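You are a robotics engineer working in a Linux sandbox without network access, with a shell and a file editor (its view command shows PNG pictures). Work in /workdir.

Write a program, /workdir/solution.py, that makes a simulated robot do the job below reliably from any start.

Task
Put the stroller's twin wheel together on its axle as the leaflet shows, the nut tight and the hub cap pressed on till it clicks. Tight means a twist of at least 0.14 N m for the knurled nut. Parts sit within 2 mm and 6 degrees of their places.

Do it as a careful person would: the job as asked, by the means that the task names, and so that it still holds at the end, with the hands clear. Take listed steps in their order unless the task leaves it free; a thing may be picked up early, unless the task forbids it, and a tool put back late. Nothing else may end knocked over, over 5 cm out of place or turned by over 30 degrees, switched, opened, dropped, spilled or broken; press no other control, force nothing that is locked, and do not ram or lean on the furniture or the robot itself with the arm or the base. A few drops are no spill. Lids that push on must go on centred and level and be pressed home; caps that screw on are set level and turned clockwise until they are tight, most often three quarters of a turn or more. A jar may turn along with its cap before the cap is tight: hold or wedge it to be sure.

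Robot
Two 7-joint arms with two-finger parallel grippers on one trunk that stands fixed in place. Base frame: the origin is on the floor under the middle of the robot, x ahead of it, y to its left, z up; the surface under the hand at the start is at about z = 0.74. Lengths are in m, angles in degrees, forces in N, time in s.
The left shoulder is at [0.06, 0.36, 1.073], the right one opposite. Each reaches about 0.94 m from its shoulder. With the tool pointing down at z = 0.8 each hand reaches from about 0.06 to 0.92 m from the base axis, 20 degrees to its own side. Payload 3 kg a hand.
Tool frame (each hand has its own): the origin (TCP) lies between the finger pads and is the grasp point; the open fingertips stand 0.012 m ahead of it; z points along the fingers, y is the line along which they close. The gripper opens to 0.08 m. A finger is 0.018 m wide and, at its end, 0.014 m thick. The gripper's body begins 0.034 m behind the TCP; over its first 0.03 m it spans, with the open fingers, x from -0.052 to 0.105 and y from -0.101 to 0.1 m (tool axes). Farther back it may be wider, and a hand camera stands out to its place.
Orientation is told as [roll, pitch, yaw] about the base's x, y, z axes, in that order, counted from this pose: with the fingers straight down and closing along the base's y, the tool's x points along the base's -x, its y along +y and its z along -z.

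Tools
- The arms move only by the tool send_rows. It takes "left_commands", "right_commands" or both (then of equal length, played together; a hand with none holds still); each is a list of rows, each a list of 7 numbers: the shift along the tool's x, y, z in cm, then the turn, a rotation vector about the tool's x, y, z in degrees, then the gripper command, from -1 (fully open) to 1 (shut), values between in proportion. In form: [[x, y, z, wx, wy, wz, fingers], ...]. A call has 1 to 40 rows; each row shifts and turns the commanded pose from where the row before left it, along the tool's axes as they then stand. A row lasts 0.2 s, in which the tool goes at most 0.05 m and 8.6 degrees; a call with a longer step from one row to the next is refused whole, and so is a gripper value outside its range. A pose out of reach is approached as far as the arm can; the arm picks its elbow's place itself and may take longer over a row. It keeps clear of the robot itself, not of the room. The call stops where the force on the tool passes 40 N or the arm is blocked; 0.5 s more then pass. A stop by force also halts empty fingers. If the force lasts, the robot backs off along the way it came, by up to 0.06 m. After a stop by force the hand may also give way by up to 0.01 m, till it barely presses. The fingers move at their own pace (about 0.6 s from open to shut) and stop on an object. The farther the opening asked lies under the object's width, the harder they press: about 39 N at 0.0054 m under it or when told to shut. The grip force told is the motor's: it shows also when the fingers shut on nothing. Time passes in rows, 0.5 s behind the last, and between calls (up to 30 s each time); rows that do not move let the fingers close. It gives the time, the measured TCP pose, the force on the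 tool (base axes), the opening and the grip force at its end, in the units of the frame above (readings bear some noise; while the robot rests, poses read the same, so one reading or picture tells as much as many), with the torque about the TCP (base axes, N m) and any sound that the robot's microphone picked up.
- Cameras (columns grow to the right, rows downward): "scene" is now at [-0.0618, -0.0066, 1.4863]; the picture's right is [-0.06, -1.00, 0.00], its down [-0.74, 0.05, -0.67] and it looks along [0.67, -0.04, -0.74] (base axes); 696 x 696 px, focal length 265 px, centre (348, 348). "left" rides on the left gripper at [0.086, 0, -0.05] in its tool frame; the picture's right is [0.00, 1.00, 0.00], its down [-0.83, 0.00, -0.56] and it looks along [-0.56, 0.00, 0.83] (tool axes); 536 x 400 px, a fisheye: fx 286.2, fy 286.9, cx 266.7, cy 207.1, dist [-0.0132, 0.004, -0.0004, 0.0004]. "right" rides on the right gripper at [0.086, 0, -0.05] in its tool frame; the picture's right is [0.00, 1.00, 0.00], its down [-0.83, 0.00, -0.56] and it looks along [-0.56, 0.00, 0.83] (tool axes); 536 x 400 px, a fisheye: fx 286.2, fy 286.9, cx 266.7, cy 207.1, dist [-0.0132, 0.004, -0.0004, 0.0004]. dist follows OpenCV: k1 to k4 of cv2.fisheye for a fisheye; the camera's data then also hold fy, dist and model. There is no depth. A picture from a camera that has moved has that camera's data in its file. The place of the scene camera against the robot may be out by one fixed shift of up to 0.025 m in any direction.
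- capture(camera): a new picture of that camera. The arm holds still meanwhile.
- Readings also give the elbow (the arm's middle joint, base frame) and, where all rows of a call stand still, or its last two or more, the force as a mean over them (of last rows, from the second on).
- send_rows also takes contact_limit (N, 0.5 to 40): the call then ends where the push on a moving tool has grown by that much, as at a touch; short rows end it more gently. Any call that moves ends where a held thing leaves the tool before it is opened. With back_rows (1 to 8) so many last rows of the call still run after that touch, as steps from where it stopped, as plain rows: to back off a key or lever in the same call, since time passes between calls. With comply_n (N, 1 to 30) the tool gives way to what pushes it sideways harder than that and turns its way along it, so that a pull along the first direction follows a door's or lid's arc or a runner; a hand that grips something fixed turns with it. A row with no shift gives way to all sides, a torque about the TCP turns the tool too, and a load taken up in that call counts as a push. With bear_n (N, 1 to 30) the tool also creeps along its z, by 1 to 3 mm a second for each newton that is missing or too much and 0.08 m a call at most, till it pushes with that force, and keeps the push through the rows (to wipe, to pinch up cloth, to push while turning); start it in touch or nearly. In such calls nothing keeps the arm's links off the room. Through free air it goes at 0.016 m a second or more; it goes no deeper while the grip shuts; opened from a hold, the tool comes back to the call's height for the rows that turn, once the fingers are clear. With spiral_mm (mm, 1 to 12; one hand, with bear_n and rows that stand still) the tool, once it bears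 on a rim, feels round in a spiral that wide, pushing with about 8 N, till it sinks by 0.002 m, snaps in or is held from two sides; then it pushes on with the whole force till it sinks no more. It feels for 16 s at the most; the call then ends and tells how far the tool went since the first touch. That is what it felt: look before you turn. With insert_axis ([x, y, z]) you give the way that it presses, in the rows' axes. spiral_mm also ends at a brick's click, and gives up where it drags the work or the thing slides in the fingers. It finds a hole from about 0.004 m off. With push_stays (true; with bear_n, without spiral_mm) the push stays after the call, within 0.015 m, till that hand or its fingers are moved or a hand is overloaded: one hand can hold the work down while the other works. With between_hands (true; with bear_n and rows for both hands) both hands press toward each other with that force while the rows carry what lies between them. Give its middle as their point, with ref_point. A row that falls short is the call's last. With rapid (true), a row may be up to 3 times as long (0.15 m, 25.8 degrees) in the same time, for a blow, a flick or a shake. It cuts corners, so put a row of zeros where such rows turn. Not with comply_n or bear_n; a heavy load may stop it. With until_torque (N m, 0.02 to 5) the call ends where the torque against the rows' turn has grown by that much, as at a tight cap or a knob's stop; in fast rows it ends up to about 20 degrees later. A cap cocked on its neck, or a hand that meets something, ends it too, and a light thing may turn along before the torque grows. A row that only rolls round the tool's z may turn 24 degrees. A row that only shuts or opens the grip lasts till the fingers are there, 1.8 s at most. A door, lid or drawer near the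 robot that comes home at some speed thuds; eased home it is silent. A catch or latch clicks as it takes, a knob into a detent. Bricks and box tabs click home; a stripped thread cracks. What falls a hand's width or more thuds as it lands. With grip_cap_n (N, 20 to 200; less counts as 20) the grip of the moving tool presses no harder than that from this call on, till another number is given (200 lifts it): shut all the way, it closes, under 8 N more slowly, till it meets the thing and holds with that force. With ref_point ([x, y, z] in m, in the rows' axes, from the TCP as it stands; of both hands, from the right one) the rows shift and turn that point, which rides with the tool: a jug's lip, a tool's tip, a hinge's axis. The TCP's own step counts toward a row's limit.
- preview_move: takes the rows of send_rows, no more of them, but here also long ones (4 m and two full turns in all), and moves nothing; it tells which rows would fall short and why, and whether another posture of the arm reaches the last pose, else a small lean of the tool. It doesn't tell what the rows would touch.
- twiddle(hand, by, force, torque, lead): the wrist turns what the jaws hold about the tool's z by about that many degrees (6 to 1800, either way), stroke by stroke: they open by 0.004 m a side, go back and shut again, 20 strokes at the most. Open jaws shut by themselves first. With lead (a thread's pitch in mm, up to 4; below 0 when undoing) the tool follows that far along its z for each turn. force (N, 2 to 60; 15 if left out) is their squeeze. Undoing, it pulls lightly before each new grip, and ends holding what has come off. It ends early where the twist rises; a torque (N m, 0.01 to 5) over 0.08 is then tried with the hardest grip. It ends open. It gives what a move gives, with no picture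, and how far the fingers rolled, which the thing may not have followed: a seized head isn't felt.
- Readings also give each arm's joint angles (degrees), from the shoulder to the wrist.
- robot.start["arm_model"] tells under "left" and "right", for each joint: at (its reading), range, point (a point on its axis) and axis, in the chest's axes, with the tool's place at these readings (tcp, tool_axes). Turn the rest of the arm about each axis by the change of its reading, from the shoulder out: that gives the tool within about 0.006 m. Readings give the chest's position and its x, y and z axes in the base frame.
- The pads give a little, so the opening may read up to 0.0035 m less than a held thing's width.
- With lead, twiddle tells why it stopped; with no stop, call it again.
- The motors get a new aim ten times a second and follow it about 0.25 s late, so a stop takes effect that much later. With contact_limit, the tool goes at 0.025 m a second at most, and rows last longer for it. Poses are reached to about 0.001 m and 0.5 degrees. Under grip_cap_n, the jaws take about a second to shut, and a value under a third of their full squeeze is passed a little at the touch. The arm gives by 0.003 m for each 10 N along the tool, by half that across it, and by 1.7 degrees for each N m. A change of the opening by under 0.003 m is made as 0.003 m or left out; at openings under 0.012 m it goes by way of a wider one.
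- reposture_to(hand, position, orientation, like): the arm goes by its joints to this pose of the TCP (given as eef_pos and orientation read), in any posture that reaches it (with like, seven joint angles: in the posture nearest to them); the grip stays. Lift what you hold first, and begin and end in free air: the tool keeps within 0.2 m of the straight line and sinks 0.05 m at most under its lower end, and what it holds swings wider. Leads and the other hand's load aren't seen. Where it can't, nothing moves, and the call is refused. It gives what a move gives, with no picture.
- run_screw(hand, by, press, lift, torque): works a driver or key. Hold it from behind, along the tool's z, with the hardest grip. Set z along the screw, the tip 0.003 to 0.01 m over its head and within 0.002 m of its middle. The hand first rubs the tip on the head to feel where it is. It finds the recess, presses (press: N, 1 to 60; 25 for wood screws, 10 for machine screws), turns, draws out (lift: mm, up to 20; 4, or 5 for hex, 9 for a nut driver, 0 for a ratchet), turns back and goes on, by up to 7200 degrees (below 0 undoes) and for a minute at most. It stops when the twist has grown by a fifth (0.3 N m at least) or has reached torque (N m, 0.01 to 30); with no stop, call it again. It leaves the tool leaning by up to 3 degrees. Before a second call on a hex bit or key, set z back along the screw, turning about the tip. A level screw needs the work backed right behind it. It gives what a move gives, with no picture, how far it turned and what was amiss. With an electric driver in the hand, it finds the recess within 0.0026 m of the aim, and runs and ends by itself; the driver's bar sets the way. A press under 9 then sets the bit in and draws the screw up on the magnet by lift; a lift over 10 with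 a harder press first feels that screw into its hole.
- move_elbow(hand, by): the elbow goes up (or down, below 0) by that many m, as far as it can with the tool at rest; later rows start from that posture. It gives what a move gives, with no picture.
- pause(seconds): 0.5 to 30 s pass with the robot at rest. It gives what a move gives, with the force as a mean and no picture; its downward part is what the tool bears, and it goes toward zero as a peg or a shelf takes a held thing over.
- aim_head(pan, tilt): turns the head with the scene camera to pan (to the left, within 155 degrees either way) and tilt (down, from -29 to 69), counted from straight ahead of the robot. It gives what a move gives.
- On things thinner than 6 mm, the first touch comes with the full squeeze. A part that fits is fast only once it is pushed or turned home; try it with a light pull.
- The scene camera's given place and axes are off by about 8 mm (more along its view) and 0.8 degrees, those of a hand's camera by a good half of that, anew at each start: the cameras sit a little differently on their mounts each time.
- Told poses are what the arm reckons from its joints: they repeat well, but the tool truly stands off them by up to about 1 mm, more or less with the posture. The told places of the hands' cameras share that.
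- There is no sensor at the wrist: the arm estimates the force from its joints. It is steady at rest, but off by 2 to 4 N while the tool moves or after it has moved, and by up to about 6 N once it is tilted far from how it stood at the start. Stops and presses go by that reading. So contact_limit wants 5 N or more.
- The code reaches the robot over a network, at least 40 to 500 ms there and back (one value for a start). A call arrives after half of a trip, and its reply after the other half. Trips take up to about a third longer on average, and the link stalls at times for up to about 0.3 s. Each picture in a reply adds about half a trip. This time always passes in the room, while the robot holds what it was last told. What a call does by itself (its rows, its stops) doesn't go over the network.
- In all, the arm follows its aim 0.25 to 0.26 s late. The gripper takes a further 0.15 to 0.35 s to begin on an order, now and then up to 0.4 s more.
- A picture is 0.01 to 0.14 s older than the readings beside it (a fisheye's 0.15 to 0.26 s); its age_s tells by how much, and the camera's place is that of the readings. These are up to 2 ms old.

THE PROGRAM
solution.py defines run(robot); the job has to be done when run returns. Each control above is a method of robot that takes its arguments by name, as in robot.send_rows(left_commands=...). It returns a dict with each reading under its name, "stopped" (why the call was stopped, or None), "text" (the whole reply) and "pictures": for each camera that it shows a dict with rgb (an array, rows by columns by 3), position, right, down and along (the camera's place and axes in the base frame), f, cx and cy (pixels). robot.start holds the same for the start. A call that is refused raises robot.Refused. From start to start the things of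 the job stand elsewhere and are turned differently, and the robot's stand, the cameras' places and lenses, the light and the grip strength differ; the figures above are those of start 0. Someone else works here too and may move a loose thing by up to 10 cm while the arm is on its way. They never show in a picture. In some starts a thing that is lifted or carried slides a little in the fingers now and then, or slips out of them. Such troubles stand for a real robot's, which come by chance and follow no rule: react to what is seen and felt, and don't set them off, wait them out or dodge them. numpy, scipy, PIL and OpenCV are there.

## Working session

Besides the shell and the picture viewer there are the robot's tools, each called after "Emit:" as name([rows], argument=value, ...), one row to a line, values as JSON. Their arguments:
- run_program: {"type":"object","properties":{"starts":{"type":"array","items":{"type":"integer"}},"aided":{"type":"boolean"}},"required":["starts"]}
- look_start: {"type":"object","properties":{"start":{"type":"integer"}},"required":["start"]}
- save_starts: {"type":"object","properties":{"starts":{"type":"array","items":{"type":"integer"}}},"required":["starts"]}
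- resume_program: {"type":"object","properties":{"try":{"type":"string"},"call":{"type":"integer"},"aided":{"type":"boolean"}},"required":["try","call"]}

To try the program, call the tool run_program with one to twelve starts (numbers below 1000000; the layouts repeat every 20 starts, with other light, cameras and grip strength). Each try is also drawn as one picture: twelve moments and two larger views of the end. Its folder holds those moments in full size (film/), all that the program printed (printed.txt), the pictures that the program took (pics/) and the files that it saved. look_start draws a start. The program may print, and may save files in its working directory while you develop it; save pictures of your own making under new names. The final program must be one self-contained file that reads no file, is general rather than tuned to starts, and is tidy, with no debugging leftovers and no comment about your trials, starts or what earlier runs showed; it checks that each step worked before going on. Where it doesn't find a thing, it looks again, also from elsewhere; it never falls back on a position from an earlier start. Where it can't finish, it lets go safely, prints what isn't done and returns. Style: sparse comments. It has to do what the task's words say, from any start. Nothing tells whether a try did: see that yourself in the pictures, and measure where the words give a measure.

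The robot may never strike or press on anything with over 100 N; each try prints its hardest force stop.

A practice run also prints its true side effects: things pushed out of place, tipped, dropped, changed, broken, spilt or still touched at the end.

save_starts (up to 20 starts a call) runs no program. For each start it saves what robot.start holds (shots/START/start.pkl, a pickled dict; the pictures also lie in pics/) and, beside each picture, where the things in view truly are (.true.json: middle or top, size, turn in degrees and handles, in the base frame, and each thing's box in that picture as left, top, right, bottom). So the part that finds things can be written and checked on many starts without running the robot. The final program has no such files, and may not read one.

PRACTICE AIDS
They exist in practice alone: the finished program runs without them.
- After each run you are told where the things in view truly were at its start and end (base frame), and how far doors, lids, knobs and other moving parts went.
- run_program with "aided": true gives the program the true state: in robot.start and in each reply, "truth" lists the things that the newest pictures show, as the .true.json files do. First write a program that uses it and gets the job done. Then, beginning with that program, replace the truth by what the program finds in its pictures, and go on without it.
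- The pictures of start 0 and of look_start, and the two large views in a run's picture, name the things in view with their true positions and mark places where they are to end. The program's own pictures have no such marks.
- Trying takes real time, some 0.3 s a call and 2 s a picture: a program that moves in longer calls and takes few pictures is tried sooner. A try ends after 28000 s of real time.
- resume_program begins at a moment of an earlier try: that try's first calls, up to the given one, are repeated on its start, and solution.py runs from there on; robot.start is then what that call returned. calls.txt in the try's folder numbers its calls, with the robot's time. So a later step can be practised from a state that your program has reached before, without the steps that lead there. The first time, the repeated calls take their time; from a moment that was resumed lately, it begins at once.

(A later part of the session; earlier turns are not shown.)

```bash
cd /workdir; cat src/20_find.py
```

```text
# ---------------------------------------------------------------- finding things by colour

def ramp(value, zero, one):
    return np.clip((value - zero) / (one - zero), 0, 1)


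def tones(rgb):
    """Warmth, rosiness and lightness of colours."""
    r, g, b = np.moveaxis(np.log(rgb.clip(0) + 8), -1, 0)
    return np.stack([(r - b) / 2, r + b - 2 * g, (r + g + b) / 3], -1)


def colour_cast(views):
    """A camera's tones of a neutral grey, taken from the blue board."""
    seen = np.concatenate([tones(v.rgb[:280:4, ::4]).reshape(-1, 3) for v in views])
    blue = seen[(seen[:, 0] < -0.07) & (seen[:, 2] > 4.0)]
    return np.median(blue, 0) + [0.20, 0.01, 0] if len(blue) > 200 else np.array([0.02, 0.02, 4.65])


def colours(rgb, cast):
    warm, rosy, light = np.moveaxis(tones(rgb) - cast.astype(np.float32), -1, 0)
    neutral = ramp(np.abs(warm), 0.15, 0.08) * ramp(np.abs(rosy), 0.2, 0.1)
    red, brass = ramp(rosy, 0.35, 0.6), ramp(rosy, -0.35, -0.6)
    wood = ramp(warm, 0.12, 0.2) * ramp(warm, 0.62, 0.52) * ramp(rosy, -0.03, -0.09) * (1 - brass)
    board = ramp(warm, -0.09, -0.14) * ramp(light, -1.3, -1.0)
    return {"red": red, "brass": brass, "wood": wood, "board": board, "other": 1 - wood - board,
            "seal": ramp(warm, 0.05, 0.15) * (1 - wood) * (1 - red) * (1 - brass),
            "amber": ramp(warm, 0.4, 0.6) * (1 - red),
            "grey": neutral * ramp(light, -0.75, -0.5),
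            "pale": neutral * ramp(light, -0.4, -0.1),
            "dark": ramp(light, -0.35, -0.65)}


class Grid:
    """A raster over the table: rows run along x and columns along y."""

    def __init__(self, low, high, cell):
        self.low, self.cell = np.array(low, float), cell
        self.shape = tuple(((np.array(high) - self.low) / cell).astype(int) + 1)

    def points(self, z):
        xy = np.moveaxis(np.indices(self.shape), 0, -1) * self.cell + self.low
        return np.dstack([xy, np.full(self.shape, z)])

    def index(self, points):
        cells = np.rint((points[..., :2] - self.low) / self.cell).astype(int)
        return cells[..., 0].clip(0, self.shape[0] - 1), cells[..., 1].clip(0, self.shape[1] - 1)

    def top_view(self, view, z):
        """The colour classes as they would lie at height z, and where they are seen."""
        points = self.points(z)
        seen = view.sees(points[::3, ::3], margin=4 * MM).repeat(3, 0).repeat(3, 1)
        return colours(view.sample(view.project(points)), view.cast), seen[:self.shape[0], :self.shape[1]]

    def band(self, inner, outer):
        n = int(outer * MM / self.cell) + 1
        r = np.hypot(*np.mgrid[-n:n + 1, -n:n + 1]) * self.cell / MM
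        soft = self.cell / MM / 2
        kernel = ramp(r, outer + soft, outer - soft) * (ramp(r, inner - soft, inner + soft) if inner else 1)
        return (kernel / kernel.sum()).astype(np.float32)


def pitch_for(axis):
    """The tool's pitch at which an axis, given in the tool's axes, stands upright."""
    return np.degrees(np.arctan2(axis[0], -axis[2]))


def tilt_left(axis):
    """The tilt that such an axis keeps with the hand leant as far as the table allows."""
    return max(0, pitch_for(axis) - 46, -24 - pitch_for(axis))


WORK_LOW, WORK_HIGH = np.array([0.25, -0.7]), np.array([1.05, 0.7])


@dataclass(eq=False)
class Thing:
    """A part at a pose. An inverted one is a nut or cap with its underside where the pose has its top."""
    kind: Kind
    pose: Pose
    score: float = 0.0
    view: View = None
    lost: bool = False
    inverted: bool = False

    @property
    def middle(self):
        return self.pose.place(-self.kind.height / 2 * UP)

    @property
    def top(self):
        return self.pose.place(self.kind.handle * UP)

    @property
    def foot(self):
        """The height of its lowest point."""
        kind, slant = self.kind, np.sin(np.radians(self.pose.tilt))
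        return self.middle[2] - min(kind.radius, TYRE) * slant - kind.height / 2 * abs(self.pose.axis[2])

    @property
    def lying(self):
        return self.pose.tilt > 60

    @property
    def edges(self):
        if self.lying and self.kind.lying_edges:
            return self.kind.lying_edges
        return MOUTH if self.inverted and self.kind is CAP else self.kind.edges

    @property
    def other_end(self):
        return Pose(self.pose.place(-self.kind.height * UP), self.pose.R * [1, -1, -1])

    @property
    def tumbled(self):
        return self.lying or self.inverted

    @property
    def up(self):
        return -self.pose.axis if self.inverted else self.pose.axis

    def upward(self, tool):
        """The way along its axis that is to point up, in the axes of a tool. Most parts fit either way."""
        axis = self.up @ tool.R
        return min(axis, -axis, key=tilt_left) if self.lying and self.kind not in (NUT, CAP) else axis

    def width(self, tool):
        """Its size between the jaws of a tool."""
        return self.kind.height if abs(self.pose.axis @ tool.R[:, 1]) > 0.8 else self.kind.width

    def lose(self, near):
        self.pose, self.lost, self.inverted = Pose(np.r_[near[:2], BOARD + self.kind.height]), True, False

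    def discs(self):
        """Upright cylinders that hold its shape, each as the middle of its top and a radius."""
        kind, pose = self.kind, self.pose
        top = 2 * self.middle[2] - self.foot
        slant = np.sin(np.radians(pose.tilt))
        shape = [(np.r_[self.middle[:2], top], np.hypot(kind.radius, kind.height / 2 * slant))]
        if kind.handle:
            shape += [(pose.place(z * kind.handle * UP), 5 * MM) for z in (0.4, 0.7, 1)]
        if kind is BRACKET:
            shape += [(self.middle + (x * pose.R[:, 0] + 12 * UP) * MM, 12 * MM) for x in range(-84, 76, 6)]
            shape += [(self.middle + PEDAL * pose.R[:, 0] + 16 * MM * UP, 19 * MM)]
        return [] if self.lost else shape


def sightings(kind, view, around=None, fallen=False, span=0.14):
    """The places in a view whose colours suit a kind of part (if fallen: whose size does), the best first."""
    centre, span = (view.camera.p, 0.42) if around is None else (around, span + kind.radius)
    low, high = np.maximum(centre[:2] - span, WORK_LOW), np.minimum(centre[:2] + span, WORK_HIGH)
    grid = Grid(low, np.maximum(high, low + 0.05), 1.3 * MM if kind.radius < 15 * MM else 2 * MM)
    z = kind.rests_on + kind.height + kind.bands_at
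    classes, seen = grid.top_view(view, z)
    seen = seen.astype(np.float32)
    score, cover, r = 0, 1, kind.radius / MM
    blob = [("other", 0, 0.55 * r, 0.5), ("other", 1.3 * r + 4, 1.3 * r + 10, -0.5)]
    for colour, inner, outer, weight in blob if fallen else kind.bands:
        kernel = grid.band(inner, outer)
        shown = cv2.filter2D(seen, -1, kernel, borderType=cv2.BORDER_CONSTANT)
        amount = cv2.filter2D(classes[colour] * seen, -1, kernel, borderType=cv2.BORDER_CONSTANT)
        score, cover = score + weight * amount / np.maximum(shown, 0.3), np.minimum(cover, shown)
    score = cv2.GaussianBlur(score * ramp(cover, 0.45, 0.85), (0, 0), 1.0)
    size = 2 * int(max(kind.radius, 15 * MM) / grid.cell) + 1
    peaks = (score > 0.25) & (score >= cv2.dilate(score, np.ones((size, size), np.uint8)))
    places = grid.points(z)
    found = [Thing(kind, Pose(places[i, j]), float(score[i, j]), view) for i, j in np.argwhere(peaks)]
    if kind is BRACKET:
        found = [bracket_from_pedal(t, grid, classes["pale"] * seen) for t in found]
    return sorted(found, key=lambda t: -t.score)


def bracket_from_pedal(pedal, grid, pale):
    """Follows the pale bar that leaves the red pedal. The bracket's x axis points at the pedal."""
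    yaws = np.radians(np.arange(0, 360, 2))
    along = np.stack([np.cos(yaws), np.sin(yaws)], -1)[:, None, None]
    across = along[..., ::-1] * [-1, 1]
    lengths = np.r_[22:66:4, 98:160:4][:, None, None] * MM

    def amount(offsets):
        at = pedal.pose.p[:2] - lengths * along + np.array(offsets)[:, None] * MM * across
        return pale[grid.index(at)].mean((1, 2))

    bar = amount([-8, -4, 0, 4, 8]) - 0.6 * amount([-30, -24, 24, 30]) - 0.1 * amount([-16, 16])
    best = bar.argmax()
    R = turn(yaws[best] * UP)
    top = pedal.pose.p - PEDAL * R[:, 0]
    top[2] = BOARD + BRACKET.height
    return Thing(BRACKET, Pose(top, R), min(pedal.score + 0.3, 1.0) * bar[best], pedal.view)


# ---------------------------------------------------------------- measuring a part's pose

SURE = 0.42


def resting(kind, axis, level, sighting):
    """The pose of a part with that axis which rests at that level, where it was sighted."""
    thing = Thing(kind, Pose(np.zeros(3), turn(swing(UP, axis)) @ sighting.pose.R))
    middle_z = level + thing.middle[2] - thing.foot
    shown = (kind.height / 2 + kind.bands_at) * axis[2] * axis
    if kind is BRACKET:
        return thing.pose.shifted(np.r_[sighting.pose.p[:2], middle_z] - thing.middle)
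    return thing.pose.shifted(sighting.view.along_sight(sighting.pose.p, middle_z + shown[2]) - shown - thing.middle)


def locate(sighting, views, lowest):
    """Fits a sighted part, which may lie level, lean on an edge or lie on its side, but not under the lowest level."""
    kind = sighting.kind
    levels = [z for z in (TABLE, BOARD, STAND) if lowest <= z <= kind.rests_on]
    compass = [yaw_turn(a)[:, 0] for a in range(0, 360, 15)]
    lean = np.arcsin(min(0.5, (BOARD - TABLE) / (1.33 * kind.radius)))
    shifts = lattice((21, 21, 0) if kind is BRACKET else (12, 12, 0), 1.2)
    reaches = (5, 3, 2, 1.5, 1.2)

    def settled(edges, start):
        spread = leeway(5, 5, 3, 6, 6, 10 if edges is kind.lying_edges else 1)
        pose, _ = fit(edges, views, start, spread, reaches=reaches)
        thing = Thing(kind, pose, view=sighting.view, inverted=edges is MOUTH)
        level = min(levels, key=lambda z: abs(z - thing.foot))
        axis = UP if pose.tilt < 45 else unit(pose.axis * [1, 1, 0])
        if angle(axis, pose.axis) < min(6.0, 0.45 * np.degrees(lean)) and abs(level - thing.foot) < 4.5 * MM:
            thing.pose = Pose(pose.p, turn(swing(pose.axis, axis)) @ pose.R)
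            thing.pose = thing.pose.shifted((level - thing.foot) * UP)
            spread = leeway(5, 5, 0.01, 0.01, 0.01, 1) if axis is UP else leeway(5, 5, 0.3, 1, 1, 10)
            thing.pose, _ = fit(edges, views, thing.pose, spread)
            thing.score = fit(edges, views, thing.pose, leeway(1, 1, 0.5, 0.5, 0.5, 1), reaches=reaches[2:])[1] + 0.03
        else:
            thing.pose, share = fit(edges, views, pose, leeway(5, 5, 5, 10, 10, 1), reaches=reaches[3:])
            thing.score = share - 0.1 * ramp(lowest - thing.foot, 2 * MM, 6 * MM)
        if thing.inverted or thing.pose.tilt > 40:
            thing.score -= {SPACER: 0.0, CAP: 0.1}.get(kind, 0.2)
        return thing

    ways = [(kind.edges, [(UP, z) for z in levels])]
    if kind is not SPACER:
        ways += [(kind.edges, [(turn(k * lean * d) @ UP, lowest) for k in (0.75, 1.3) for d in compass[::3]])]
    if kind is CAP:
        ways += [(MOUTH, rests) for _, rests in ways]
    if kind.lying_edges:
        axes = [sighting.pose.R @ yaw_turn(a)[:, 1] for a in (-6, 0, 6)] if kind is BRACKET else compass[:12]
        ways += [(kind.lying_edges, product(axes, levels))]
    found = []
    for edges, rests in ways:
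        guesses = [resting(kind, axis, z, sighting) for axis, z in rests]
        found += [settled(edges, start) for start in best_guesses(edges, sighting.view, guesses, shifts, 3)]
    return max(found, key=lambda t: (t.inverted and t.score > SURE, t.score))


def openness(cap, end, view):
    """Above 0 where a view looks into the dark mouth of a cap on its side, below 0 where it shows the closed end."""
    patch = lattice((6, 6, 0), 3)
    patches = end.place(patch), cap.middle + CAP.radius * UP + patch
    face, wall = (view.sample(view.project(p)[None]).mean() for p in patches)
    facing = unit(end.local(view.camera.p))[2]
    note("mouth", "facing %.2f ratio %.2f" % (facing, face / wall))
    return ramp(facing, 0.1, 0.3) * (0.4 - face / wall)


def colour_share(kind, pose, views):
    """How much of a part on the axle shows the colour that it should have."""
    colour, radius, z, _ = kind.mark
    shares = []
    for view in views:
        near = pose.local(view.camera.p) * [1, 1, 0]
        points = pose.place(Circle(radius, z, half=NEAR).points(10 * near)[0])
        shares.append(colours(view.sample(view.project(points)[None]), view.cast)[colour].mean())
    return np.mean(shares)


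def height_on_axle(kind, seat, tip, views):
    """How far above its seat a part sits on the axle, or None if it is not there."""
    edges = kind.held_edges if kind in (NUT, BRACKET) else kind.edges
    rises = np.arange(0, tip[2] + kind.height - seat.p[2], 1 * MM)[:, None] * UP
    cocked = [Pose(seat.p, turn(np.radians(14) * yaw_turn(a)[:, 0])) for a in range(0, 360, 60)]
    found = []
    for start in [seat] + best_guesses(edges, views[0], [seat] + cocked, rises, 3):
        pose, share = fit(edges, views, start, leeway(0.7, 0.7, 3, 4, 4, 1))
        colour = colour_share(kind, pose, views)
        note("     dz %.1f dxy %.1f tilt %.1f share %.2f colour %.2f" % ((pose.p[2] - seat.p[2]) / MM, apart(pose.p, seat.p) / MM, pose.tilt, share, colour))
        if share > kind.mark[3] and colour > 0.5 and apart(pose.p, seat.p) < 5 * MM:
            found.append((share + 0.1 * (start is seat), pose.p[2] - seat.p[2]))
    return max(found)[1] if found else None


def pedal_turn(bracket):
    """The bracket's pose turned about its boss till its x axis points at the pedal."""
    pose, view = bracket.pose, bracket.view
    turns = [pose.R @ yaw_turn(a) for a in range(-24, 25)]
    patch = lattice((6, 12, 0), 3) + [PEDAL, 0, -3 * MM]
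    points = np.array([patch @ R.T + pose.p for R in turns])
    red = (colours(view.sample(view.project(points)), view.cast)["red"] * view.sees(points)).mean(1)
    best = np.flatnonzero(red >= 0.9 * red.max())
    return Pose(pose.p, turns[best[len(best) // 2]]) if red.max() > 0.6 and not bracket.lying else pose


def fit_in_hand(kind, hold, views):
    """Where a part lies between the jaws: it is centred there, but may have slid down or swung."""
    views, edges = [v.in_hand() for v in views], kind.held_edges or kind.edges
    pivot = hold.place(-min(kind.height, kind.depth) / 2 * UP)
    swung = [Pose(pivot + R @ (hold.p - pivot), R @ hold.R)
             for R in (turn([0, np.radians(a), 0]) for a in np.arange(-28, 29, 4))]
    shifts = lattice((1.2, 0, kind.depth / 2 / MM + 3), 0.6) + kind.depth / 2 * UP
    best, share = fit(edges, views, hold, leeway(0.4, 0.4, 0.7, 0.7, 1.5, 0.7))
    merit = share + 0.05
    for start in best_guesses(edges, views[-1], swung, shifts, 5):
        expected = min(swung, key=lambda pose: angle(pose.axis, start.axis))
        pose, found = fit(edges, views, start, leeway(0.6, 0.4, 5, 0.7, 6, 0.7), expected)
        doubt = 0.003 * angle(pose.axis, hold.axis) + 8 * abs(pose.p[2] - hold.p[2])
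        if found - doubt > merit:
            best, share, merit = pose, found, found - doubt
    return best, share


def rod_share(wheel, views):
    """How plainly an axle stands up from a wheel."""
    shares = []
    for view in views:
        pose, share = fit([RIM], [view], wheel.pose, leeway(9, 9, 9, 5, 5, 1), reaches=(14, 9, 5, 3, 2))
        if share > 0.5:
            pose, _ = fit([RIM, ROD], [view], pose, leeway(9, 9, 9, 5, 5, 1), reaches=(2, 1.5))
            shares += list(Trace([ROD], pose, view).measure(1.2).weights(pose, 1.5))
    return sum(shares) / max(len(shares), 16)


def calibrate(views, guess, fix, level):
    """Finds how a camera sits on its hand from views of one wheel. Returns the fix and the share of rim found."""
    def wheel(x):
        thing = Thing(AXLE, Pose(guess.p, turn(np.r_[x[9:], 0])))
        return thing.pose.shifted(x[6:9] + (level - thing.foot) * UP)

    x = np.r_[fix, np.zeros(3), swing(UP, guess.axis)[:2]]
    spread = np.r_[leeway(8, 8, 10, 1, 1, 1), 0.05, 0.05, 1e-5, 0.2, 0.2]
    for reach in (18, 14, 10, 6, 4, 2, 1.5, 1.5):
        for view in views:
            view.remount(x[:6])
        traces = [Trace([RIM], wheel(x), v).measure(reach) for v in views]
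        roots = [np.sqrt(t.weights(wheel(x), 1.5 * reach)) for t in traces]

        def residuals(y):
            for view in views:
                view.remount(y[:6])
            pose = wheel(y)
            return np.concatenate([w * t.misses(pose) for w, t in zip(roots, traces)] + [y / spread])

        x = gauss_newton(residuals, x, 2)
    residuals(x)
    return x[:6], wheel(x), np.concatenate([t.weights(wheel(x), 1.0) for t in traces]).mean()
```

```bash
cd /workdir; cat src/30_bench.py; sed -n 1,140p src/10_vision.py
```

```text
# ---------------------------------------------------------------- the workbench

LOOSE = (WHEEL, BRACKET, RING, WASHER, BEARING, CAP, SPACER, NUT)
SHOULDER = {hand: np.array([0.06, 0.36 * side, 1.073]) for hand, side in SIDE.items()}
ELBOW_ROOM = 0.61
LEAFLET_SLOPE = np.tan(np.radians(70))


def shared_room(places):
    """How far places lie inside the region where both hands can work."""
    reach = np.maximum(*(apart(places, shoulder) for shoulder in SHOULDER.values()))
    return np.minimum.reduce([0.77 - reach, 0.15 - np.abs(places[..., 1]), places[..., 0] - 0.38])


class Bench:
    """What is known of the table: its surfaces, what stands at the back and where the parts are."""

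    def __init__(self, views, axle=None):
        self.grid = Grid(WORK_LOW, WORK_HIGH + [0.1, 0], 2 * MM)
        self.axle, self.things, self.stack = axle, [axle] if axle else [], []
        self.stands, self.bumps = [], []
        self.on_board = self.rectangle(self.surface(views, "board", BOARD) > 0.5)
        self.map_bare(views)
        self.floor = np.where(self.on_board, BOARD, TABLE)
        places = self.grid.points(0)
        self.centre = places[self.on_board].mean(0)
        self.aside = np.abs(places[..., 1] - self.centre[1])
        self.fixed = np.maximum(self.floor, self.backdrop(self.surface(views, "grey", TABLE)))
        self.fixed += self.aside > ELBOW_ROOM

    def surface(self, views, colour, z):
        """Where any of the views shows a colour at that height."""
        return np.max([classes[colour] * seen for classes, seen in (self.grid.top_view(v, z) for v in views)], 0)

    def map_bare(self, views):
        board, wood = self.surface(views, "board", BOARD), self.surface(views, "wood", TABLE)
        self.bare = np.where(self.on_board, board, wood) > 0.5

    @staticmethod
    def rectangle(blue):
        blue = cv2.morphologyEx(blue.astype(np.uint8), cv2.MORPH_OPEN, np.ones((5, 5), np.uint8))
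        count, labels, stats, _ = cv2.connectedComponentsWithStats(blue)
        if count < 2:
            raise Setback("the board with the parts is not to be seen")
        areas = stats[1:, cv2.CC_STAT_AREA]
        large = np.isin(labels, 1 + np.flatnonzero(areas > 0.2 * areas.max()))
        corners = cv2.boxPoints(cv2.minAreaRect(cv2.findNonZero(large.astype(np.uint8))))
        return cv2.fillConvexPoly(np.zeros(blue.shape, np.uint8), np.rint(corners).astype(np.int32), 1) > 0

    def backdrop(self, neutral):
        """Heights of the leaflet and of whatever else is heaped behind the board."""
        cell = self.grid.cell
        rows, columns = (np.arange(n) for n in self.grid.shape)
        back = np.median([c.max() for c in map(np.flatnonzero, self.on_board.T) if len(c)])
        self.back = self.grid.low[0] + back * cell
        ahead = cv2.blur((~self.bare).astype(np.float32), (1, 20), anchor=(0, 0))
        blocked = (ahead > 0.85) & ~self.bare & (rows[:, None] > back + 2)
        foot = np.where(blocked.any(0), blocked.argmax(0), rows[-1]).astype(float)
        sheet = cv2.blur(neutral, (5, 25), anchor=(2, 0))[foot.astype(int), columns] > 0.6
        sheet &= (foot < back + 0.12 / cell) & self.on_board.any(0)
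        if sheet.sum() > 40:
            lines = [foot[c] + s * (columns - c) for s in np.arange(-0.2, 0.2, 0.01) for c in columns[sheet][::8]]
            line = max(lines, key=lambda f: (np.abs(f - foot)[sheet] < 1.5).sum() - (foot - f > 3)[sheet].sum())
            first, last = columns[sheet][[0, -1]]
            sheet[max(first - 4, 0):last + 5] = True
            foot[sheet] = line[sheet]
        leaflet = ((rows[:, None] - foot + 2) * cell * LEAFLET_SLOPE).clip(0, 0.28)
        heap = (1.3 * self.inset(rows[:, None] >= foot)).clip(0, 0.10)
        return TABLE + np.where(sheet, leaflet, heap)

    @property
    def next_kind(self):
        return STEPS[min(len(self.stack), len(STEPS) - 1)][0]

    def without(self, thing):
        """The bench as it would be with a thing taken off it."""
        bench = copy(self)
        bench.things = [t for t in self.things if t is not thing]
        bench.stack = [] if thing is self.axle else self.stack
        return bench

    def heights(self, margin, extra=(), swept=True):
        """A height map of everything, grown sideways by the margin. Parts on the axle may point any way."""
        grown = int(round(margin / self.grid.cell))
        heights = cv2.dilate(self.fixed.astype(np.float32), np.ones((2 * grown + 1,) * 2, np.uint8))
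        discs = [d for t in self.things for d in t.discs()] + list(extra)
        discs += [(top, 7 * MM) for top in self.stands]
        discs += [(self.axle.pose.p + seat * UP, kind.sweep if swept else kind.radius) for kind, seat in self.stack]
        for top, radius in discs:
            n = int((radius + margin) / self.grid.cell) + 2
            i, j = self.grid.index(top)
            i, j = np.ogrid[max(i - n, 0):min(i + n, heights.shape[0]), max(j - n, 0):min(j + n, heights.shape[1])]
            x, y = self.grid.low - top[:2]
            inside = np.hypot(x + i * self.grid.cell, y + j * self.grid.cell) < radius + margin
            heights[i, j] = np.where(inside, np.maximum(heights[i, j], top[2]), heights[i, j])
        return heights

    def taken(self, place):
        return any(apart(place, t.middle) < 0.013 for t in self.things if not t.lost)

    def unexplained(self, sightings):
        """Leaves out sightings off the table, and those that are really something else that is known."""
        heights = self.heights(5 * MM, swept=False)
        heights[heights <= STAND + 1 * MM] = 0
        table = cv2.blur(self.bare.astype(np.float32), (101, 101)) > 0.25
        levels = np.arange(BOARD + 5 * MM, 0.88, 3 * MM)

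        def explained(s):
            shown = [s.pose.p] + [s.pose.place(np.array([PEDAL, 0, BRACKET.bands_at]))] * (s.kind is BRACKET)
            lines = np.array([s.view.along_sight(point, z) for point in shown for z in levels])
            return (heights[self.grid.index(lines)] > lines[:, 2]).any() or self.taken(s.pose.p)

        return [s for s in sightings if table[self.grid.index(s.pose.p)] and not explained(s)]

    def candidates(self, kind, views, around=None, any_way=True):
        """Sightings of a kind, upright or lying any way, one for each place; steep views count for more."""
        ways = [False] + [True] * (any_way and kind in (BEARING, NUT, CAP))
        found = self.unexplained([s for v in views for fallen in ways for s in sightings(kind, v, around, fallen)])
        for s in found:
            s.score *= 1 - 0.3 * ramp(angle(s.view.camera.p - s.pose.p, UP), 20, 60)
        places = []
        for s in sorted(found, key=lambda s: -s.score):
            if all(apart(s.pose.p, other.pose.p) > max(1.5 * kind.radius, 0.02) for other in places):
                places.append(s)
        return places

    def find_axle(self, views):
        """Tells the wheel with the axle from the loose one."""
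        wheels = self.candidates(WHEEL, views)[:3]
        for wheel in wheels:
            wheel.pose = resting(WHEEL, UP, self.level_for(WHEEL, wheel.pose.p), wheel)
        rods = [rod_share(wheel, views) for wheel in wheels]
        note("rods", np.round(rods, 2))
        if max(rods, default=0) < 0.45:
            raise Setback("the wheel with the axle is not to be seen")
        self.axle = Thing(AXLE, wheels[int(np.argmax(rods))].pose)
        self.things.append(self.axle)

    def find_parts(self, views):
        """Lists all parts, each at its likeliest place, or as lost."""
        for kind in LOOSE:
            found = self.candidates(kind, views, any_way=False)
            for _ in range(sum(k is kind for k, _ in STEPS)):
                thing = found.pop(0) if found else Thing(kind, Pose(self.centre), lost=True)
                if not thing.lost:
                    thing.pose = resting(kind, UP, self.level_for(kind, thing.pose.p), thing)
                self.things.append(thing)
        stands = [t for t in self.things if t.kind.rests_on == STAND and not t.lost]
        pegs = [s for view in views for s in sightings(PEG, view) if s.score > 0.5]
        stands += [peg for peg in pegs if self.lowest_near(peg.pose.p, 0.02) == BOARD]
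        self.stands = [np.r_[t.pose.p[:2], STAND] for t in stands]

    def add_to_axle(self, thing, seat):
        self.things.remove(thing)
        self.stack.append((thing.kind, seat))
        self.axle.kind = {WHEEL: TWIN, NUT: FASTENED}.get(thing.kind, self.axle.kind)

    def level_for(self, kind, place):
        return kind.rests_on if self.on_board[self.grid.index(place)] else TABLE

    def lowest_near(self, place, distance):
        return BOARD if self.inset(self.on_board)[self.grid.index(place)] > distance else TABLE

    def lift_needed(self, heights, points):
        """How far each set of points has to rise to clear a height map."""
        return (heights[self.grid.index(points)] - points[..., 2]).max(-1)

    def inset(self, region):
        """How far each cell of a region lies from its edge."""
        return cv2.distanceTransform(region.astype(np.uint8), cv2.DIST_L2, 5) * self.grid.cell

    def free_spots(self, thing, hand, least):
        """Bare, level places for a hand to put a thing, at least so far from its old one, the handiest first."""
        radius = thing.kind.sweep
        places = self.grid.points(0) + self.floor[..., None] * UP
        own = [apart(places, top) < size + 20 * MM for top, size in thing.discs()]
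        bare = cv2.medianBlur(np.any([self.bare, *own], 0).astype(np.uint8), 3) > 0
        level = np.maximum(self.inset(bare & self.on_board), self.inset(bare & ~self.on_board))
        room = self.inset(self.without(thing).heights(0) < self.floor + 2 * MM)
        reach = apart(places, SHOULDER[hand])
        way = apart(places, thing.pose.p)
        cost = way + 0.06 * ~self.on_board + 4 * (radius + 30 * MM - level).clip(0)
        allowed = (room > radius + 15 * MM) & (level > min(radius + 8 * MM, 65 * MM)) & (way >= least)
        allowed &= (places[..., 0] > 0.38) & (self.aside < 0.42)
        if thing is self.axle:
            cost += 3 * (0.17 - room).clip(0) + 3 * (0.07 - shared_room(places)).clip(0)
            allowed &= shared_room(places) > 0.02
        else:
            cost += 5 * (radius + (0.11 if thing.tumbled else 0.05) - room).clip(0) + 4 * (0.52 - reach).clip(0)
            allowed &= (reach < 0.72) & (apart(places, self.axle.pose.p) > 0.2) & (places[..., 0] < self.back - 0.11)
            allowed &= places[..., 1] * SIDE[hand] > (0.0 if thing.tumbled else -0.15)
        spots = []
        while allowed.any() and len(spots) < (24 if thing.tumbled else 6):
            best = np.unravel_index(np.where(allowed, cost, np.inf).argmin(), cost.shape)
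            spots.append(places[best])
            allowed &= apart(places, places[best]) > 0.04
        return spots
"""Puts the stroller's twin wheel together on its axle, in the order of the leaflet."""
from contextlib import suppress
from copy import copy
from dataclasses import dataclass, field, replace
from functools import cached_property
from itertools import product

import cv2
import numpy as np
from scipy.spatial.transform import Rotation

MM = 0.001
TABLE = 0.74
BOARD = 0.75
STAND = 0.758
UP = np.array([0.0, 0.0, 1.0])
TOOL_DOWN = np.diag([-1.0, 1.0, -1.0])
FINGERTIP = 12 * MM
SIDE = {"left": 1, "right": -1}


class Setback(Exception):
    """A step did not work out; it may be tried again."""


class Refusal(Setback):
    """The robot would not make a move."""


def unit(v):
    return v / (np.linalg.norm(v, axis=-1, keepdims=True) + 1e-12)


def turn(rotvec):
    return Rotation.from_rotvec(rotvec).as_matrix()


def yaw_turn(degrees):
    return turn(np.radians(degrees) * UP)


def swing(a, b):
    """Rotation vector of the shortest turn from direction a to direction b."""
    normal = np.cross(a, b)
    return unit(normal) * np.arctan2(np.linalg.norm(normal), a @ b)


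def angle(a, b):
    return np.degrees(np.linalg.norm(swing(a, b)))


def apart(a, b):
    return np.linalg.norm((np.asarray(a)[..., :2] - np.asarray(b)[..., :2]), axis=-1)


@dataclass
class Pose:
    p: np.ndarray
    R: np.ndarray = field(default_factory=lambda: np.eye(3))

    def __matmul__(self, other):
        return Pose(self.place(other.p), self.R @ other.R)

    def inverse(self):
        return Pose(-self.p @ self.R, self.R.T)

    def place(self, points):
        return points @ self.R.T + self.p

    def local(self, points):
        return (points - self.p) @ self.R

    def moved(self, step):
        return Pose(self.p + step[:3], turn(step[3:]) @ self.R)

    def shifted(self, shift):
        return Pose(self.p + shift, self.R)

    def step_from(self, other):
        return np.r_[self.p - other.p, Rotation.from_matrix(self.R @ other.R.T).as_rotvec()]

    @property
    def axis(self):
        return self.R[:, 2]

    @property
    def tilt(self):
        return angle(self.axis, UP)


# ---------------------------------------------------------------- pictures

class View:
    """A fisheye picture of a hand camera, with the pose of the tool that took it."""

    def __init__(self, picture, tool, opening, mount_fix, cast=None):
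        self.picture, self.tool, self.opening, self.cast = picture, tool, opening, cast
        self.rgb = np.asarray(picture["rgb"], np.float32)
        axes = np.array([picture["right"], picture["down"], picture["along"]]).T
        self.told = Pose(np.array(picture["position"], float), Rotation.from_matrix(axes).as_matrix())
        self.remount(mount_fix)

    def remount(self, fix):
        self.camera = self.told @ Pose(fix[:3], turn(fix[3:]))

    def in_hand(self):
        """The same view with the tool's frame for its world."""
        view = copy(self)
        view.camera, view.tool = self.tool.inverse() @ self.camera, Pose(np.zeros(3))
        return view

    def project(self, points):
        pic = self.picture
        q = self.camera.local(points)
        r = np.hypot(q[..., 0], q[..., 1]) + 1e-12
        t = np.arctan2(r, q[..., 2])
        scale = t * np.polyval([*pic["dist"][::-1], 1.0], t * t) / r
        return np.stack([pic["f"] * scale * q[..., 0] + pic["cx"],
                         pic["fy"] * scale * q[..., 1] + pic["cy"]], -1)

    def sample(self, uv, image=None, method=cv2.INTER_CUBIC):
        uv = uv.astype(np.float32)
        return cv2.remap(self.rgb if image is None else image, uv[..., 0], uv[..., 1],
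                         method, borderMode=cv2.BORDER_REPLICATE)

    @cached_property
    def slopes(self):
        """Colour gradients along columns and rows, as contrasts."""
        smooth = cv2.GaussianBlur(self.rgb, (0, 0), 0.9)
        level = cv2.GaussianBlur(smooth.mean(-1), (0, 0), 2.5)[..., None] + 25
        return [cv2.Sobel(smooth, cv2.CV_32F, *d) / 4 / level for d in ((1, 0), (0, 1))]

    def along_sight(self, point, z):
        """The point at height z that looks the same as the given one."""
        ray = point - self.camera.p
        return self.camera.p + ray * (z - self.camera.p[2]) / ray[2]

    def sees(self, points, margin=1 * MM):
        """Which points lie in the picture and are not hidden by the gripper."""
        uv = self.project(points)
```

```bash
cd /workdir; sed -n 140,401p src/10_vision.py
```

```text
        uv = self.project(points)
        rows, cols = self.rgb.shape[:2]
        seen = (np.abs(uv - [cols / 2, rows / 2]) < [cols / 2 - 3, rows / 2 - 3]).all(-1)
        seen &= np.hypot(uv[..., 0] - self.picture["cx"], uv[..., 1] - self.picture["cy"]) < 295
        eye = self.tool.local(self.camera.p)
        ray = self.tool.local(points) - eye
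        seen &= ray[..., 2] > -0.40 * ray[..., 0]
        inward = 1 / np.where(np.abs(ray) < 1e-9, 1e-9, ray)
        half = self.opening / 2
        for side in (1, -1):
            for out0, out1, z0, z1 in ((0, 15, -10, 12), (9, 30, -34, -4)):
                low = np.array([-9 * MM - margin, side * (half + out0 * MM - margin), z0 * MM - margin])
                high = np.array([9 * MM + margin, side * (half + out1 * MM + margin), z1 * MM + margin])
                a, b = (low - eye) * inward, (high - eye) * inward
                enter, leave = np.minimum(a, b).max(-1), np.maximum(a, b).min(-1)
                seen &= (enter > leave) | (enter > 1) | (leave < 0)
        return seen


# ---------------------------------------------------------------- part models

ANY = (0.0, 0.0, 0.0)
BRIGHTER = (0.58, 0.58, 0.58)
DARKER = (-0.58, -0.58, -0.58)
WARMER = (0.7, 0.0, -0.7)
COOLER = (-0.7, 0.0, 0.7)
BLUER = (-0.2, 0.0, 1.0)
LESS_RED = (-0.82, 0.41, 0.41)
NEAR, FAR = 1, -1


@dataclass
class Circle:
    """A circular edge (mm from the middle of the top face); tint is the colour change outward."""
    radius: float
    z: float = 0.0
    tint: tuple = ANY
    count: int = 48
    half: int = 0

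    def points(self, eye):
        phi = (np.arange(self.count) + 0.5) * 2 * np.pi / self.count
        out = np.stack([np.cos(phi), np.sin(phi), 0 * phi], -1)
        at = (self.radius * out + self.z * UP) * MM
        sight = unit(eye - at)
        shown = self.half * (sight * out).sum(-1) > 0.1 if self.half else sight[:, 2] > 0.12
        return at[shown], np.cross(UP, out)[shown], out[shown]


@dataclass
class Wall:
    """The two outlines of a cylinder between two heights."""
    radius: float
    top: float
    bottom: float
    tint: tuple = ANY
    count: int = 8

    def points(self, eye):
        radius, away = self.radius * MM, np.hypot(eye[0], eye[1])
        if away < 1.2 * radius or away < 0.25 * np.linalg.norm(eye):
            return (np.zeros((0, 3)),) * 3
        phi = np.arctan2(eye[1], eye[0]) + np.repeat([1, -1], self.count) * np.arccos(radius / away)
        out = np.stack([np.cos(phi), np.sin(phi), 0 * phi], -1)
        z = np.tile(np.linspace(self.top, self.bottom, self.count), 2)
        return radius * out + z[:, None] * MM * UP, np.tile(UP, (len(z), 1)), out


@dataclass(eq=False)
class Kind:
    """A kind of part, with its frame in the middle of its top face.

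    The jaws take it across width and down to depth, under a handle that may stand up from that face.
    Seen from above, it has bands of colour (with their radii in mm and a weight) at the height bands_at.
    It shows other edges between the jaws, and others again if it can lie on its side.
    On the axle it is told by its mark: a circle of one colour, and the least share of its edges.
    """
    name: str
    radius: float
    height: float
    width: float
    depth: float
    bands: list
    edges: list
    held_edges: list = None
    lying_edges: list = None
    mark: tuple = None
    rests_on: float = BOARD
    handle: float = 0.0
    bands_at: float = 0.0

    @property
    def sweep(self):
        return PEDAL + 14 * MM if self is BRACKET else self.radius


def flank(radius, top, bottom):
    """The edges round the part of a cylinder's wall that is in view."""
    return [Circle(radius, z, half=NEAR) for z in (top, bottom)] + [Wall(radius, top - 1, bottom + 1, count=6)]


RIM = Circle(56, -1.5, BRIGHTER, count=96)
ROD = Wall(4, 85, 20, count=16)
MOUTH = [Circle(18.6, 0, BRIGHTER), Circle(22.5, 0, DARKER), Circle(21.4, -27.4, half=NEAR)]
TYRE = 57 * MM
PEDAL = 81 * MM

WHEEL = Kind("loose wheel", 70 * MM, 26 * MM, 34.5 * MM, 5.5 * MM,
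             bands=[("dark", 51.5, 55, 0.5), ("pale", 58, 66, 0.5), ("pale", 30, 54, -0.5)],
             edges=[RIM], mark=("dark", 53.5, -1.5, 0.6))
AXLE = replace(WHEEL, name="axle wheel", width=8 * MM, depth=22 * MM, handle=88 * MM)
TWIN = replace(AXLE, name="twin wheel", depth=8 * MM, edges=[replace(RIM, z=73.5)], bands_at=75 * MM)
FASTENED = replace(TWIN, width=27 * MM, depth=10 * MM, handle=92 * MM)
RING = Kind("brake ring", 26 * MM, 8 * MM, 51 * MM, 6.5 * MM,
            bands=[("red", 6, 22, 1), ("red", 31, 36, -1)],
            edges=[Circle(21.1, 0, LESS_RED, count=60), Circle(4.3, -0.2, BRIGHTER, count=24)],
            mark=("red", 15, 0, 0.3))
WASHER = Kind("washer", 10.5 * MM, 3 * MM, 20 * MM, 6 * MM,
              bands=[("pale", 5.5, 9, 1), ("pale", 12, 15, -1), ("pale", 0, 2.5, -0.5), ("dark", 0, 2.5, -0.3)],
              edges=[Circle(10.5, 0.2, DARKER), Circle(4.5, 0.2, BRIGHTER, count=24)],
              held_edges=[Circle(10.2, 0.3, half=FAR), Circle(10.3, -2.7, half=NEAR),
                          Circle(4.5, 0, half=NEAR, count=24), Circle(4.5, -2.4, half=FAR, count=24)],
              mark=("pale", 7.7, 0, 0.45), rests_on=STAND)
BEARING = Kind("bearing", 11 * MM, 7 * MM, 21 * MM, 8 * MM,
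               bands=[("seal", 6.5, 9, 1.3), ("seal", 12, 16, -1), ("seal", 0, 4, -0.5)],
               edges=[Circle(9.3, 0.5, COOLER), Circle(6, 0.5, WARMER, count=32)],
               held_edges=[Circle(10.3, 0.1, half=FAR), Circle(10.65, -6.4, half=NEAR),
                           Circle(9.2, 0.35, COOLER), Circle(6.1, 0.3, WARMER, count=32)],
               lying_edges=flank(10.8, -0.3, -6.7), mark=("seal", 7.7, 0.4, 0.35), rests_on=STAND)
SPACER = Kind("spacer sleeve", 7 * MM, 22 * MM, 13 * MM, 18 * MM,
              bands=[("brass", 0, 6.5, 1), ("brass", 18, 24, -1), ("other", 18, 24, -0.4)], bands_at=-10 * MM,
              edges=[Circle(6.4, 0, BLUER, half=FAR, count=32), Circle(6.4, -21.5, BLUER, half=NEAR, count=32),
                     Wall(6.6, -3, -19, BLUER, count=10), Circle(4.1, -0.2, BRIGHTER, count=24)],
              mark=("amber", 6.5, -7, 0.12))
SPACER.lying_edges = SPACER.edges
BRACKET = Kind("leg bracket", 19 * MM, 32 * MM, 37.5 * MM, 9 * MM,
               bands=[("red", 0, 9, 1), ("red", 22, 28, -1)], bands_at=-13 * MM,
               edges=[Circle(18.9, 0.4), Circle(11.15, 0, BRIGHTER), Circle(8, -5.5, count=24)],
               held_edges=[Circle(18.2, 0.7, half=FAR), Circle(18.8, -0.15, half=NEAR), Circle(11, -0.35, BRIGHTER),
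                           Circle(7.1, -5.5, half=FAR, count=24), Wall(18.8, -14, -28)],
               lying_edges=[Circle(18.9, z, half=NEAR) for z in (0, -32)], mark=("grey", 15, 0, 0.3))
NUT = Kind("knurled nut", 14 * MM, 12 * MM, 27 * MM, 9 * MM,
           bands=[("grey", 6.5, 11.5, 0.7), ("dark", 0, 2.5, 0.2), ("grey", 19, 23, -0.5), ("other", 21, 27, -0.5)],
           edges=[Circle(13.55, 0), Circle(4.4, -0.3, BRIGHTER, count=24)],
           held_edges=[Circle(13.45, 0.3, half=FAR), Circle(13.75, -11.1, half=NEAR),
                       Circle(4.05, -0.5, BRIGHTER, count=24)],
           lying_edges=flank(13.7, -0.2, -11.8), mark=("grey", 12.3, 0, 0.45))
CAP = Kind("hub cap", 22 * MM, 29 * MM, 43 * MM, 14 * MM,
           bands=[("grey", 0, 18, 1), ("other", 35, 42, -1.2), ("dark", 0, 18, -2)], bands_at=-13 * MM,
           edges=[Circle(21.4, -1.6, half=FAR), Circle(22.2, -29, half=NEAR), Wall(22.1, -5, -26, count=10)],
           lying_edges=flank(22.2, -0.5, -28.5), mark=("grey", 19, -1, 0.55))
PEG = Kind("peg", 4 * MM, 8 * MM, 0, 0, bands=[("wood", 0, 2.5, 1), ("wood", 11, 15, -1)], edges=[])

# The leaflet's order, with the height of each part's top over the hub of the axle wheel.
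STEPS = [(RING, 8 * MM), (WASHER, 11 * MM), (BEARING, 18 * MM), (SPACER, 40 * MM), (BRACKET, 45 * MM),
         (BEARING, 47 * MM), (WASHER, 50 * MM), (WHEEL, 75 * MM), (WASHER, 78 * MM), (NUT, 92 * MM), (CAP, 98 * MM)]


# ---------------------------------------------------------------- fitting models to edges

class Trace:
    """The edges of a model that a view should show, and where it shows them."""

    def __init__(self, edges, pose, view):
        eye = pose.local(view.camera.p)
        parts = [e.points(eye) for e in edges]
        at, along, out = (np.concatenate([p[i] for p in parts]) for i in range(3))
        edge = np.concatenate([np.full(len(p[0]), i) for i, p in enumerate(parts)])
        seen = view.sees(pose.place(at))
        self.view, self.at, self.edge = view, at[seen], edge[seen]
        self.tint = np.array([e.tint for e in edges])[self.edge]
        self.uv, ahead, outside = (view.project(pose.place(self.at + 1e-4 * d))
                                   for d in (0, along[seen], out[seen]))
        normal = unit(ahead - self.uv)[:, ::-1] * [1, -1]
        self.normal = normal * np.where((normal * (outside - self.uv)).sum(-1) < 0, -1, 1)[:, None]

    def strength(self, change):
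        tint = self.tint[:, None, :]
        return np.where(tint.any(-1), (change * tint).sum(-1), np.linalg.norm(change, axis=-1))

    def sweep(self, pose, shifts):
        """How well the picture's gradients suit the model at each shift from the pose."""
        if len(self.at) < 12:
            return np.zeros(len(shifts))
        uv = self.view.project(pose.place(self.at)[:, None] + shifts)
        gx, gy = (self.view.sample(uv, g, cv2.INTER_LINEAR) for g in self.view.slopes)
        nx, ny = self.normal.T[:, :, None, None].astype(np.float32)
        excess = self.strength(gx * nx + gy * ny) - np.linalg.norm(gx * ny - gy * nx, axis=-1)
        return np.sqrt((excess / 0.4).clip(0, 1)).sum(0) / max(len(self.at), 40)

    def measure(self, reach):
        """Finds the edge along each normal; found holds the weights of the points."""
        self.target, self.found = self.uv, np.zeros(len(self.uv))
        if not len(self.uv):
            return self
        steps = np.arange(-np.ceil(reach) - 1.5, np.ceil(reach) + 1.6, 0.5)
        line = self.uv[:, None] + steps[:, None] * self.normal[:, None]
        across = self.normal[:, None, ::-1] * [1, -1]
        colour = sum(self.view.sample(line + k * across) for k in (-1, 0, 1)) / 3
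        size = self.strength(colour[:, 4:] - colour[:, :-4])
        contrast = size / (colour.mean((1, 2))[:, None] + 25)
        steps = steps[3:-3]
        before, here, after = size[:, :-2], size[:, 1:-1], size[:, 2:]
        merit = np.sqrt(contrast[:, 1:-1].clip(0, 1.5)) * np.exp(-0.5 * (steps / reach) ** 2)
        merit *= (here >= before) & (here > after)
        pick = np.arange(len(merit)), merit.argmax(1)
        shift = 0.25 * (before[pick] - after[pick]) / np.minimum(before[pick] - 2 * here[pick] + after[pick], -1e-6)
        self.target = self.uv + (steps[pick[1]] + shift.clip(-0.3, 0.3))[:, None] * self.normal
        self.found = (merit[pick] > 0) * ((contrast[:, 1:-1][pick] - 0.05) / 0.15).clip(0, 1)
        return self

    def misses(self, pose):
        return ((self.view.project(pose.place(self.at)) - self.target) * self.normal).sum(-1)

    def weights(self, pose, limit):
        return self.found * (1 - (self.misses(pose) / limit) ** 2).clip(0) ** 2


def gauss_newton(residuals, x, steps=1):
    for _ in range(steps):
        r = residuals(x)
        jacobian = np.stack([(residuals(x + d) - r) / 1e-6 for d in 1e-6 * np.eye(len(x))], -1)
        x = x - np.linalg.lstsq(jacobian, r, rcond=None)[0]
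    return x


def leeway(x, y, z, roll, pitch, yaw):
    """Spread of a pose, from mm and degrees."""
    return np.r_[np.array([x, y, z]) * MM, np.radians([roll, pitch, yaw])]


def fit(edges, views, pose, spread, expected=None, reaches=(3, 2, 1.5, 1.2)):
    """Draws a pose onto the edges in the views. Returns it and the share of edges found."""
    expected = expected or pose
    for reach in reaches:
        traces = [Trace(edges, pose, v).measure(reach) for v in views]
        for limit in (2.0 * reach, 1.0 * reach):
            roots = [np.sqrt(t.weights(pose, limit)) for t in traces]

            def residuals(step):
                tried = pose.moved(step)
                return np.concatenate([w * t.misses(tried) for w, t in zip(roots, traces)]
                                      + [tried.step_from(expected) / spread])

            pose = pose.moved(gauss_newton(residuals, np.zeros(6)))
    agree = np.concatenate([t.weights(pose, 1.5) for t in traces])
    return pose, agree.sum() / max(len(agree), 24)


def lattice(spans, step):
    """Shifts on a regular grid, given in mm."""
    axes = [np.arange(-(s // step), s // step + 1) * step * MM for s in spans]
    return np.stack(np.meshgrid(*axes), -1).reshape(-1, 3)


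def best_guesses(edges, view, guesses, shifts, keep):
    """Slides each guess to where it suits the view best, and keeps the best of them."""
    ranked = []
    for guess in guesses:
        scores = Trace(edges, guess, view).sweep(guess, shifts)
        ranked.append((scores.max(), guess.shifted(shifts[scores.argmax()])))
    return [pose for _, pose in sorted(ranked, key=lambda r: -r[0])[:keep]]
```

```bash
cd /workdir; grep -nE "SETBACK|==|grip |laid|COAX|thread|DROP|drop|ROOM" runs/053_start1004/log.txt | sed -e 's/ q0.00//' | tr -s ' ' | cut -c1-190 | tail -42
```

```text
132: 719 #495 p98 grip left [-61. 0. 0.] open 0.031 firm 1 gr 0 cost 0.0 [sleev 0.755,0.189,0.7610 t0 q0.67 err -0.2,-0.5,-0.0 T0]
148: 788 #538 p104 == leg bracket
150: 796 #545 p106 grip left [-30. -0. 0.] open 0.056 firm 0 gr 1 cost 13.6 [brack 0.778,0.038,0.7660 t0 q0.78 err -0.6,-2.5,0.0 T0]
154: 822 #559 p107 DROP [brack 0.778,0.039,0.8937 t0 err -0.9,-2.3,127.7 T0]
156: 824 #560 p107 SETBACK the leg bracket slipped out of the fingers
161: 846 #581 p113 grip left [15. -4. 0.] open 0.056 firm 0 gr 1 cost 15.0 [brack 0.745,0.044,0.7641 t8 q0.78 err 2.4,-2.3,-1.9 T0]
163: 856 #585 p114 SETBACK the leg bracket is not where it was
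167: 890 #608 p120 grip right [86. -0. 0.] open 0.056 firm 1 gr 0 cost 0.5 [brack 0.771,-0.027,0.7660 t0 q0.78 err 0.6,-2.0,0.0 T0]
183: 956 #646 p126 == bearing
190: 982 #666 p130 grip left [-60. 0. 0.] open 0.039 firm 1 gr 0 cost 0.9 [beari 0.643,0.254,0.7615 t0 q0.82 err 0.1,-0.5,0.5 T0]
206:1049 #707 p136 == washer
209:1057 #714 p138 grip left [-120. -0. 0.] open 0.038 firm 1 gr 0 cost 0.2 [washe 0.573,0.215,0.7595 t0 q0.82 err 0.0,-0.4,0.5 T0]
225:1114 #750 p144 COAX ('left', array([-81., 0., 0.])) [washe 0.409,0.053,0.8402 t0 q0.82 err 0.1,-0.7,-0.8 T18]
227:1123 #755 p145 SETBACK the washer is not where it was
235:1140 #769 p149 COAX ('left', array([-81., 0., -0.])) [washe 0.409,0.053,0.8406 t0 q0.82 err 0.0,-0.7,-0.4 T18]
244:1177 #794 p152 == loose wheel
249:1202 #812 p156 grip right [50. -0. 0.] open 0.053 firm 1 gr 0 cost 0.0 [wheel 0.694,-0.265,0.7630 t0 q0.84 err 1.1,0.2,0.0 T0]
252:1227 #825 p157 DROP [wheel 0.585,-0.125,0.8997 t0 err -107.5,140.2,136.7 T0]
254:1230 #826 p157 SETBACK the loose wheel slipped out of the fingers
258:1247 #844 p163 grip right [15. 6. 0.] open 0.053 firm 1 gr 0 cost 0.2 [wheel 0.563,-0.090,0.7703 t6 q0.84 err 0.7,-0.2,0.3 T7]
274:1310 #885 p169 == washer
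280:1335 #904 p173 grip left [-120. 0. 0.] open 0.038 firm 1 gr 0 cost 0.3 [washe 0.573,0.270,0.7595 t0 q0.78 err 0.1,-0.4,0.5 T0]
295:1394 #941 p179 == knurled nut
300:1417 #958 p183 grip right [100. -0. 0.] open 0.045 firm 1 gr 0 cost 0.0 [nut 0.516,-0.097,0.7560 t0 q0.69 err 1.5,0.2,-0.0 T0 axleyaw [-91.0]]
303:1454 #977 p184 DROP [nut 0.554,-0.161,0.9146 t72 err 38.7,-63.9,158.6 T0 axleyaw [-91.0]]
305:1456 #978 p184 SETBACK the knurled nut slipped out of the fingers
309:1478 #999 p190 grip left [-104. 36. 0.] open 0.045 firm 0 gr 0 cost 19.5 [nut 0.464,-0.133,0.7538 t90 q0.69 err 1.5,-0.4,0.8 T90 axleyaw [-91.0]]
313:1491 #1005 p190 SETBACK the left hand could not reach its aim
318:1512 #1022 p194 grip left [-104. 36. 0.] open 0.045 firm 0 gr 0 cost 19.5 [nut 0.464,-0.134,0.7537 t90 q0.69 err 1.5,-0.6,0.7 T90 axleyaw [-91.0]]
322:1527 #1028 p194 SETBACK the left hand could not reach its aim
327:1550 #1045 p198 grip left [-104. 36. 0.] open 0.045 firm 0 gr 0 cost 19.5 [nut 0.464,-0.133,0.7538 t90 q0.69 err 1.5,-0.5,0.8 T90 axleyaw [-91.0]]
331:1564 #1051 p198 SETBACK the left hand could not reach its aim
336:1586 #1068 p202 grip left [-104. 36. 0.] open 0.045 firm 0 gr 0 cost 19.6 [nut 0.464,-0.133,0.7536 t90 q0.69 err 1.5,-0.2,0.6 T90 axleyaw [-91.0]]
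340:1598 #1074 p202 SETBACK the left hand could not reach its aim
345:1620 #1091 p206 grip left [-103. 36. 0.] open 0.045 firm 0 gr 0 cost 19.6 [nut 0.464,-0.133,0.7537 t90 q0.69 err 1.5,-0.4,0.7 T90 axleyaw [-91.0]]
349:1633 #1097 p206 SETBACK the left hand could not reach its aim
354:1658 #1114 p210 grip left [-104. 36. 0.] open 0.045 firm 0 gr 0 cost 19.5 [nut 0.464,-0.133,0.7536 t90 q0.69 err 1.7,-0.5,0.6 T90 axleyaw [-91.0]]
357:1669 #1119 p210 SETBACK the left hand could not reach its aim
361:1690 #1135 p214 grip left [-104. 36. 0.] open 0.045 firm 0 gr 0 cost 19.5 [nut 0.463,-0.133,0.7539 t90 q0.69 err 1.4,-0.3,0.9 T90 axleyaw [-91.0]]
364:1701 #1140 p214 SETBACK the left hand could not reach its aim
368:1723 #1156 p218 grip left [-104. 36. 0.] open 0.045 firm 0 gr 0 cost 19.5 [nut 0.464,-0.133,0.7538 t90 q0.69 err 1.6,-0.5,0.8 T90 axleyaw [-91.0]]
372:1735 #1162 p218 SETBACK the left hand could not reach its aim
```

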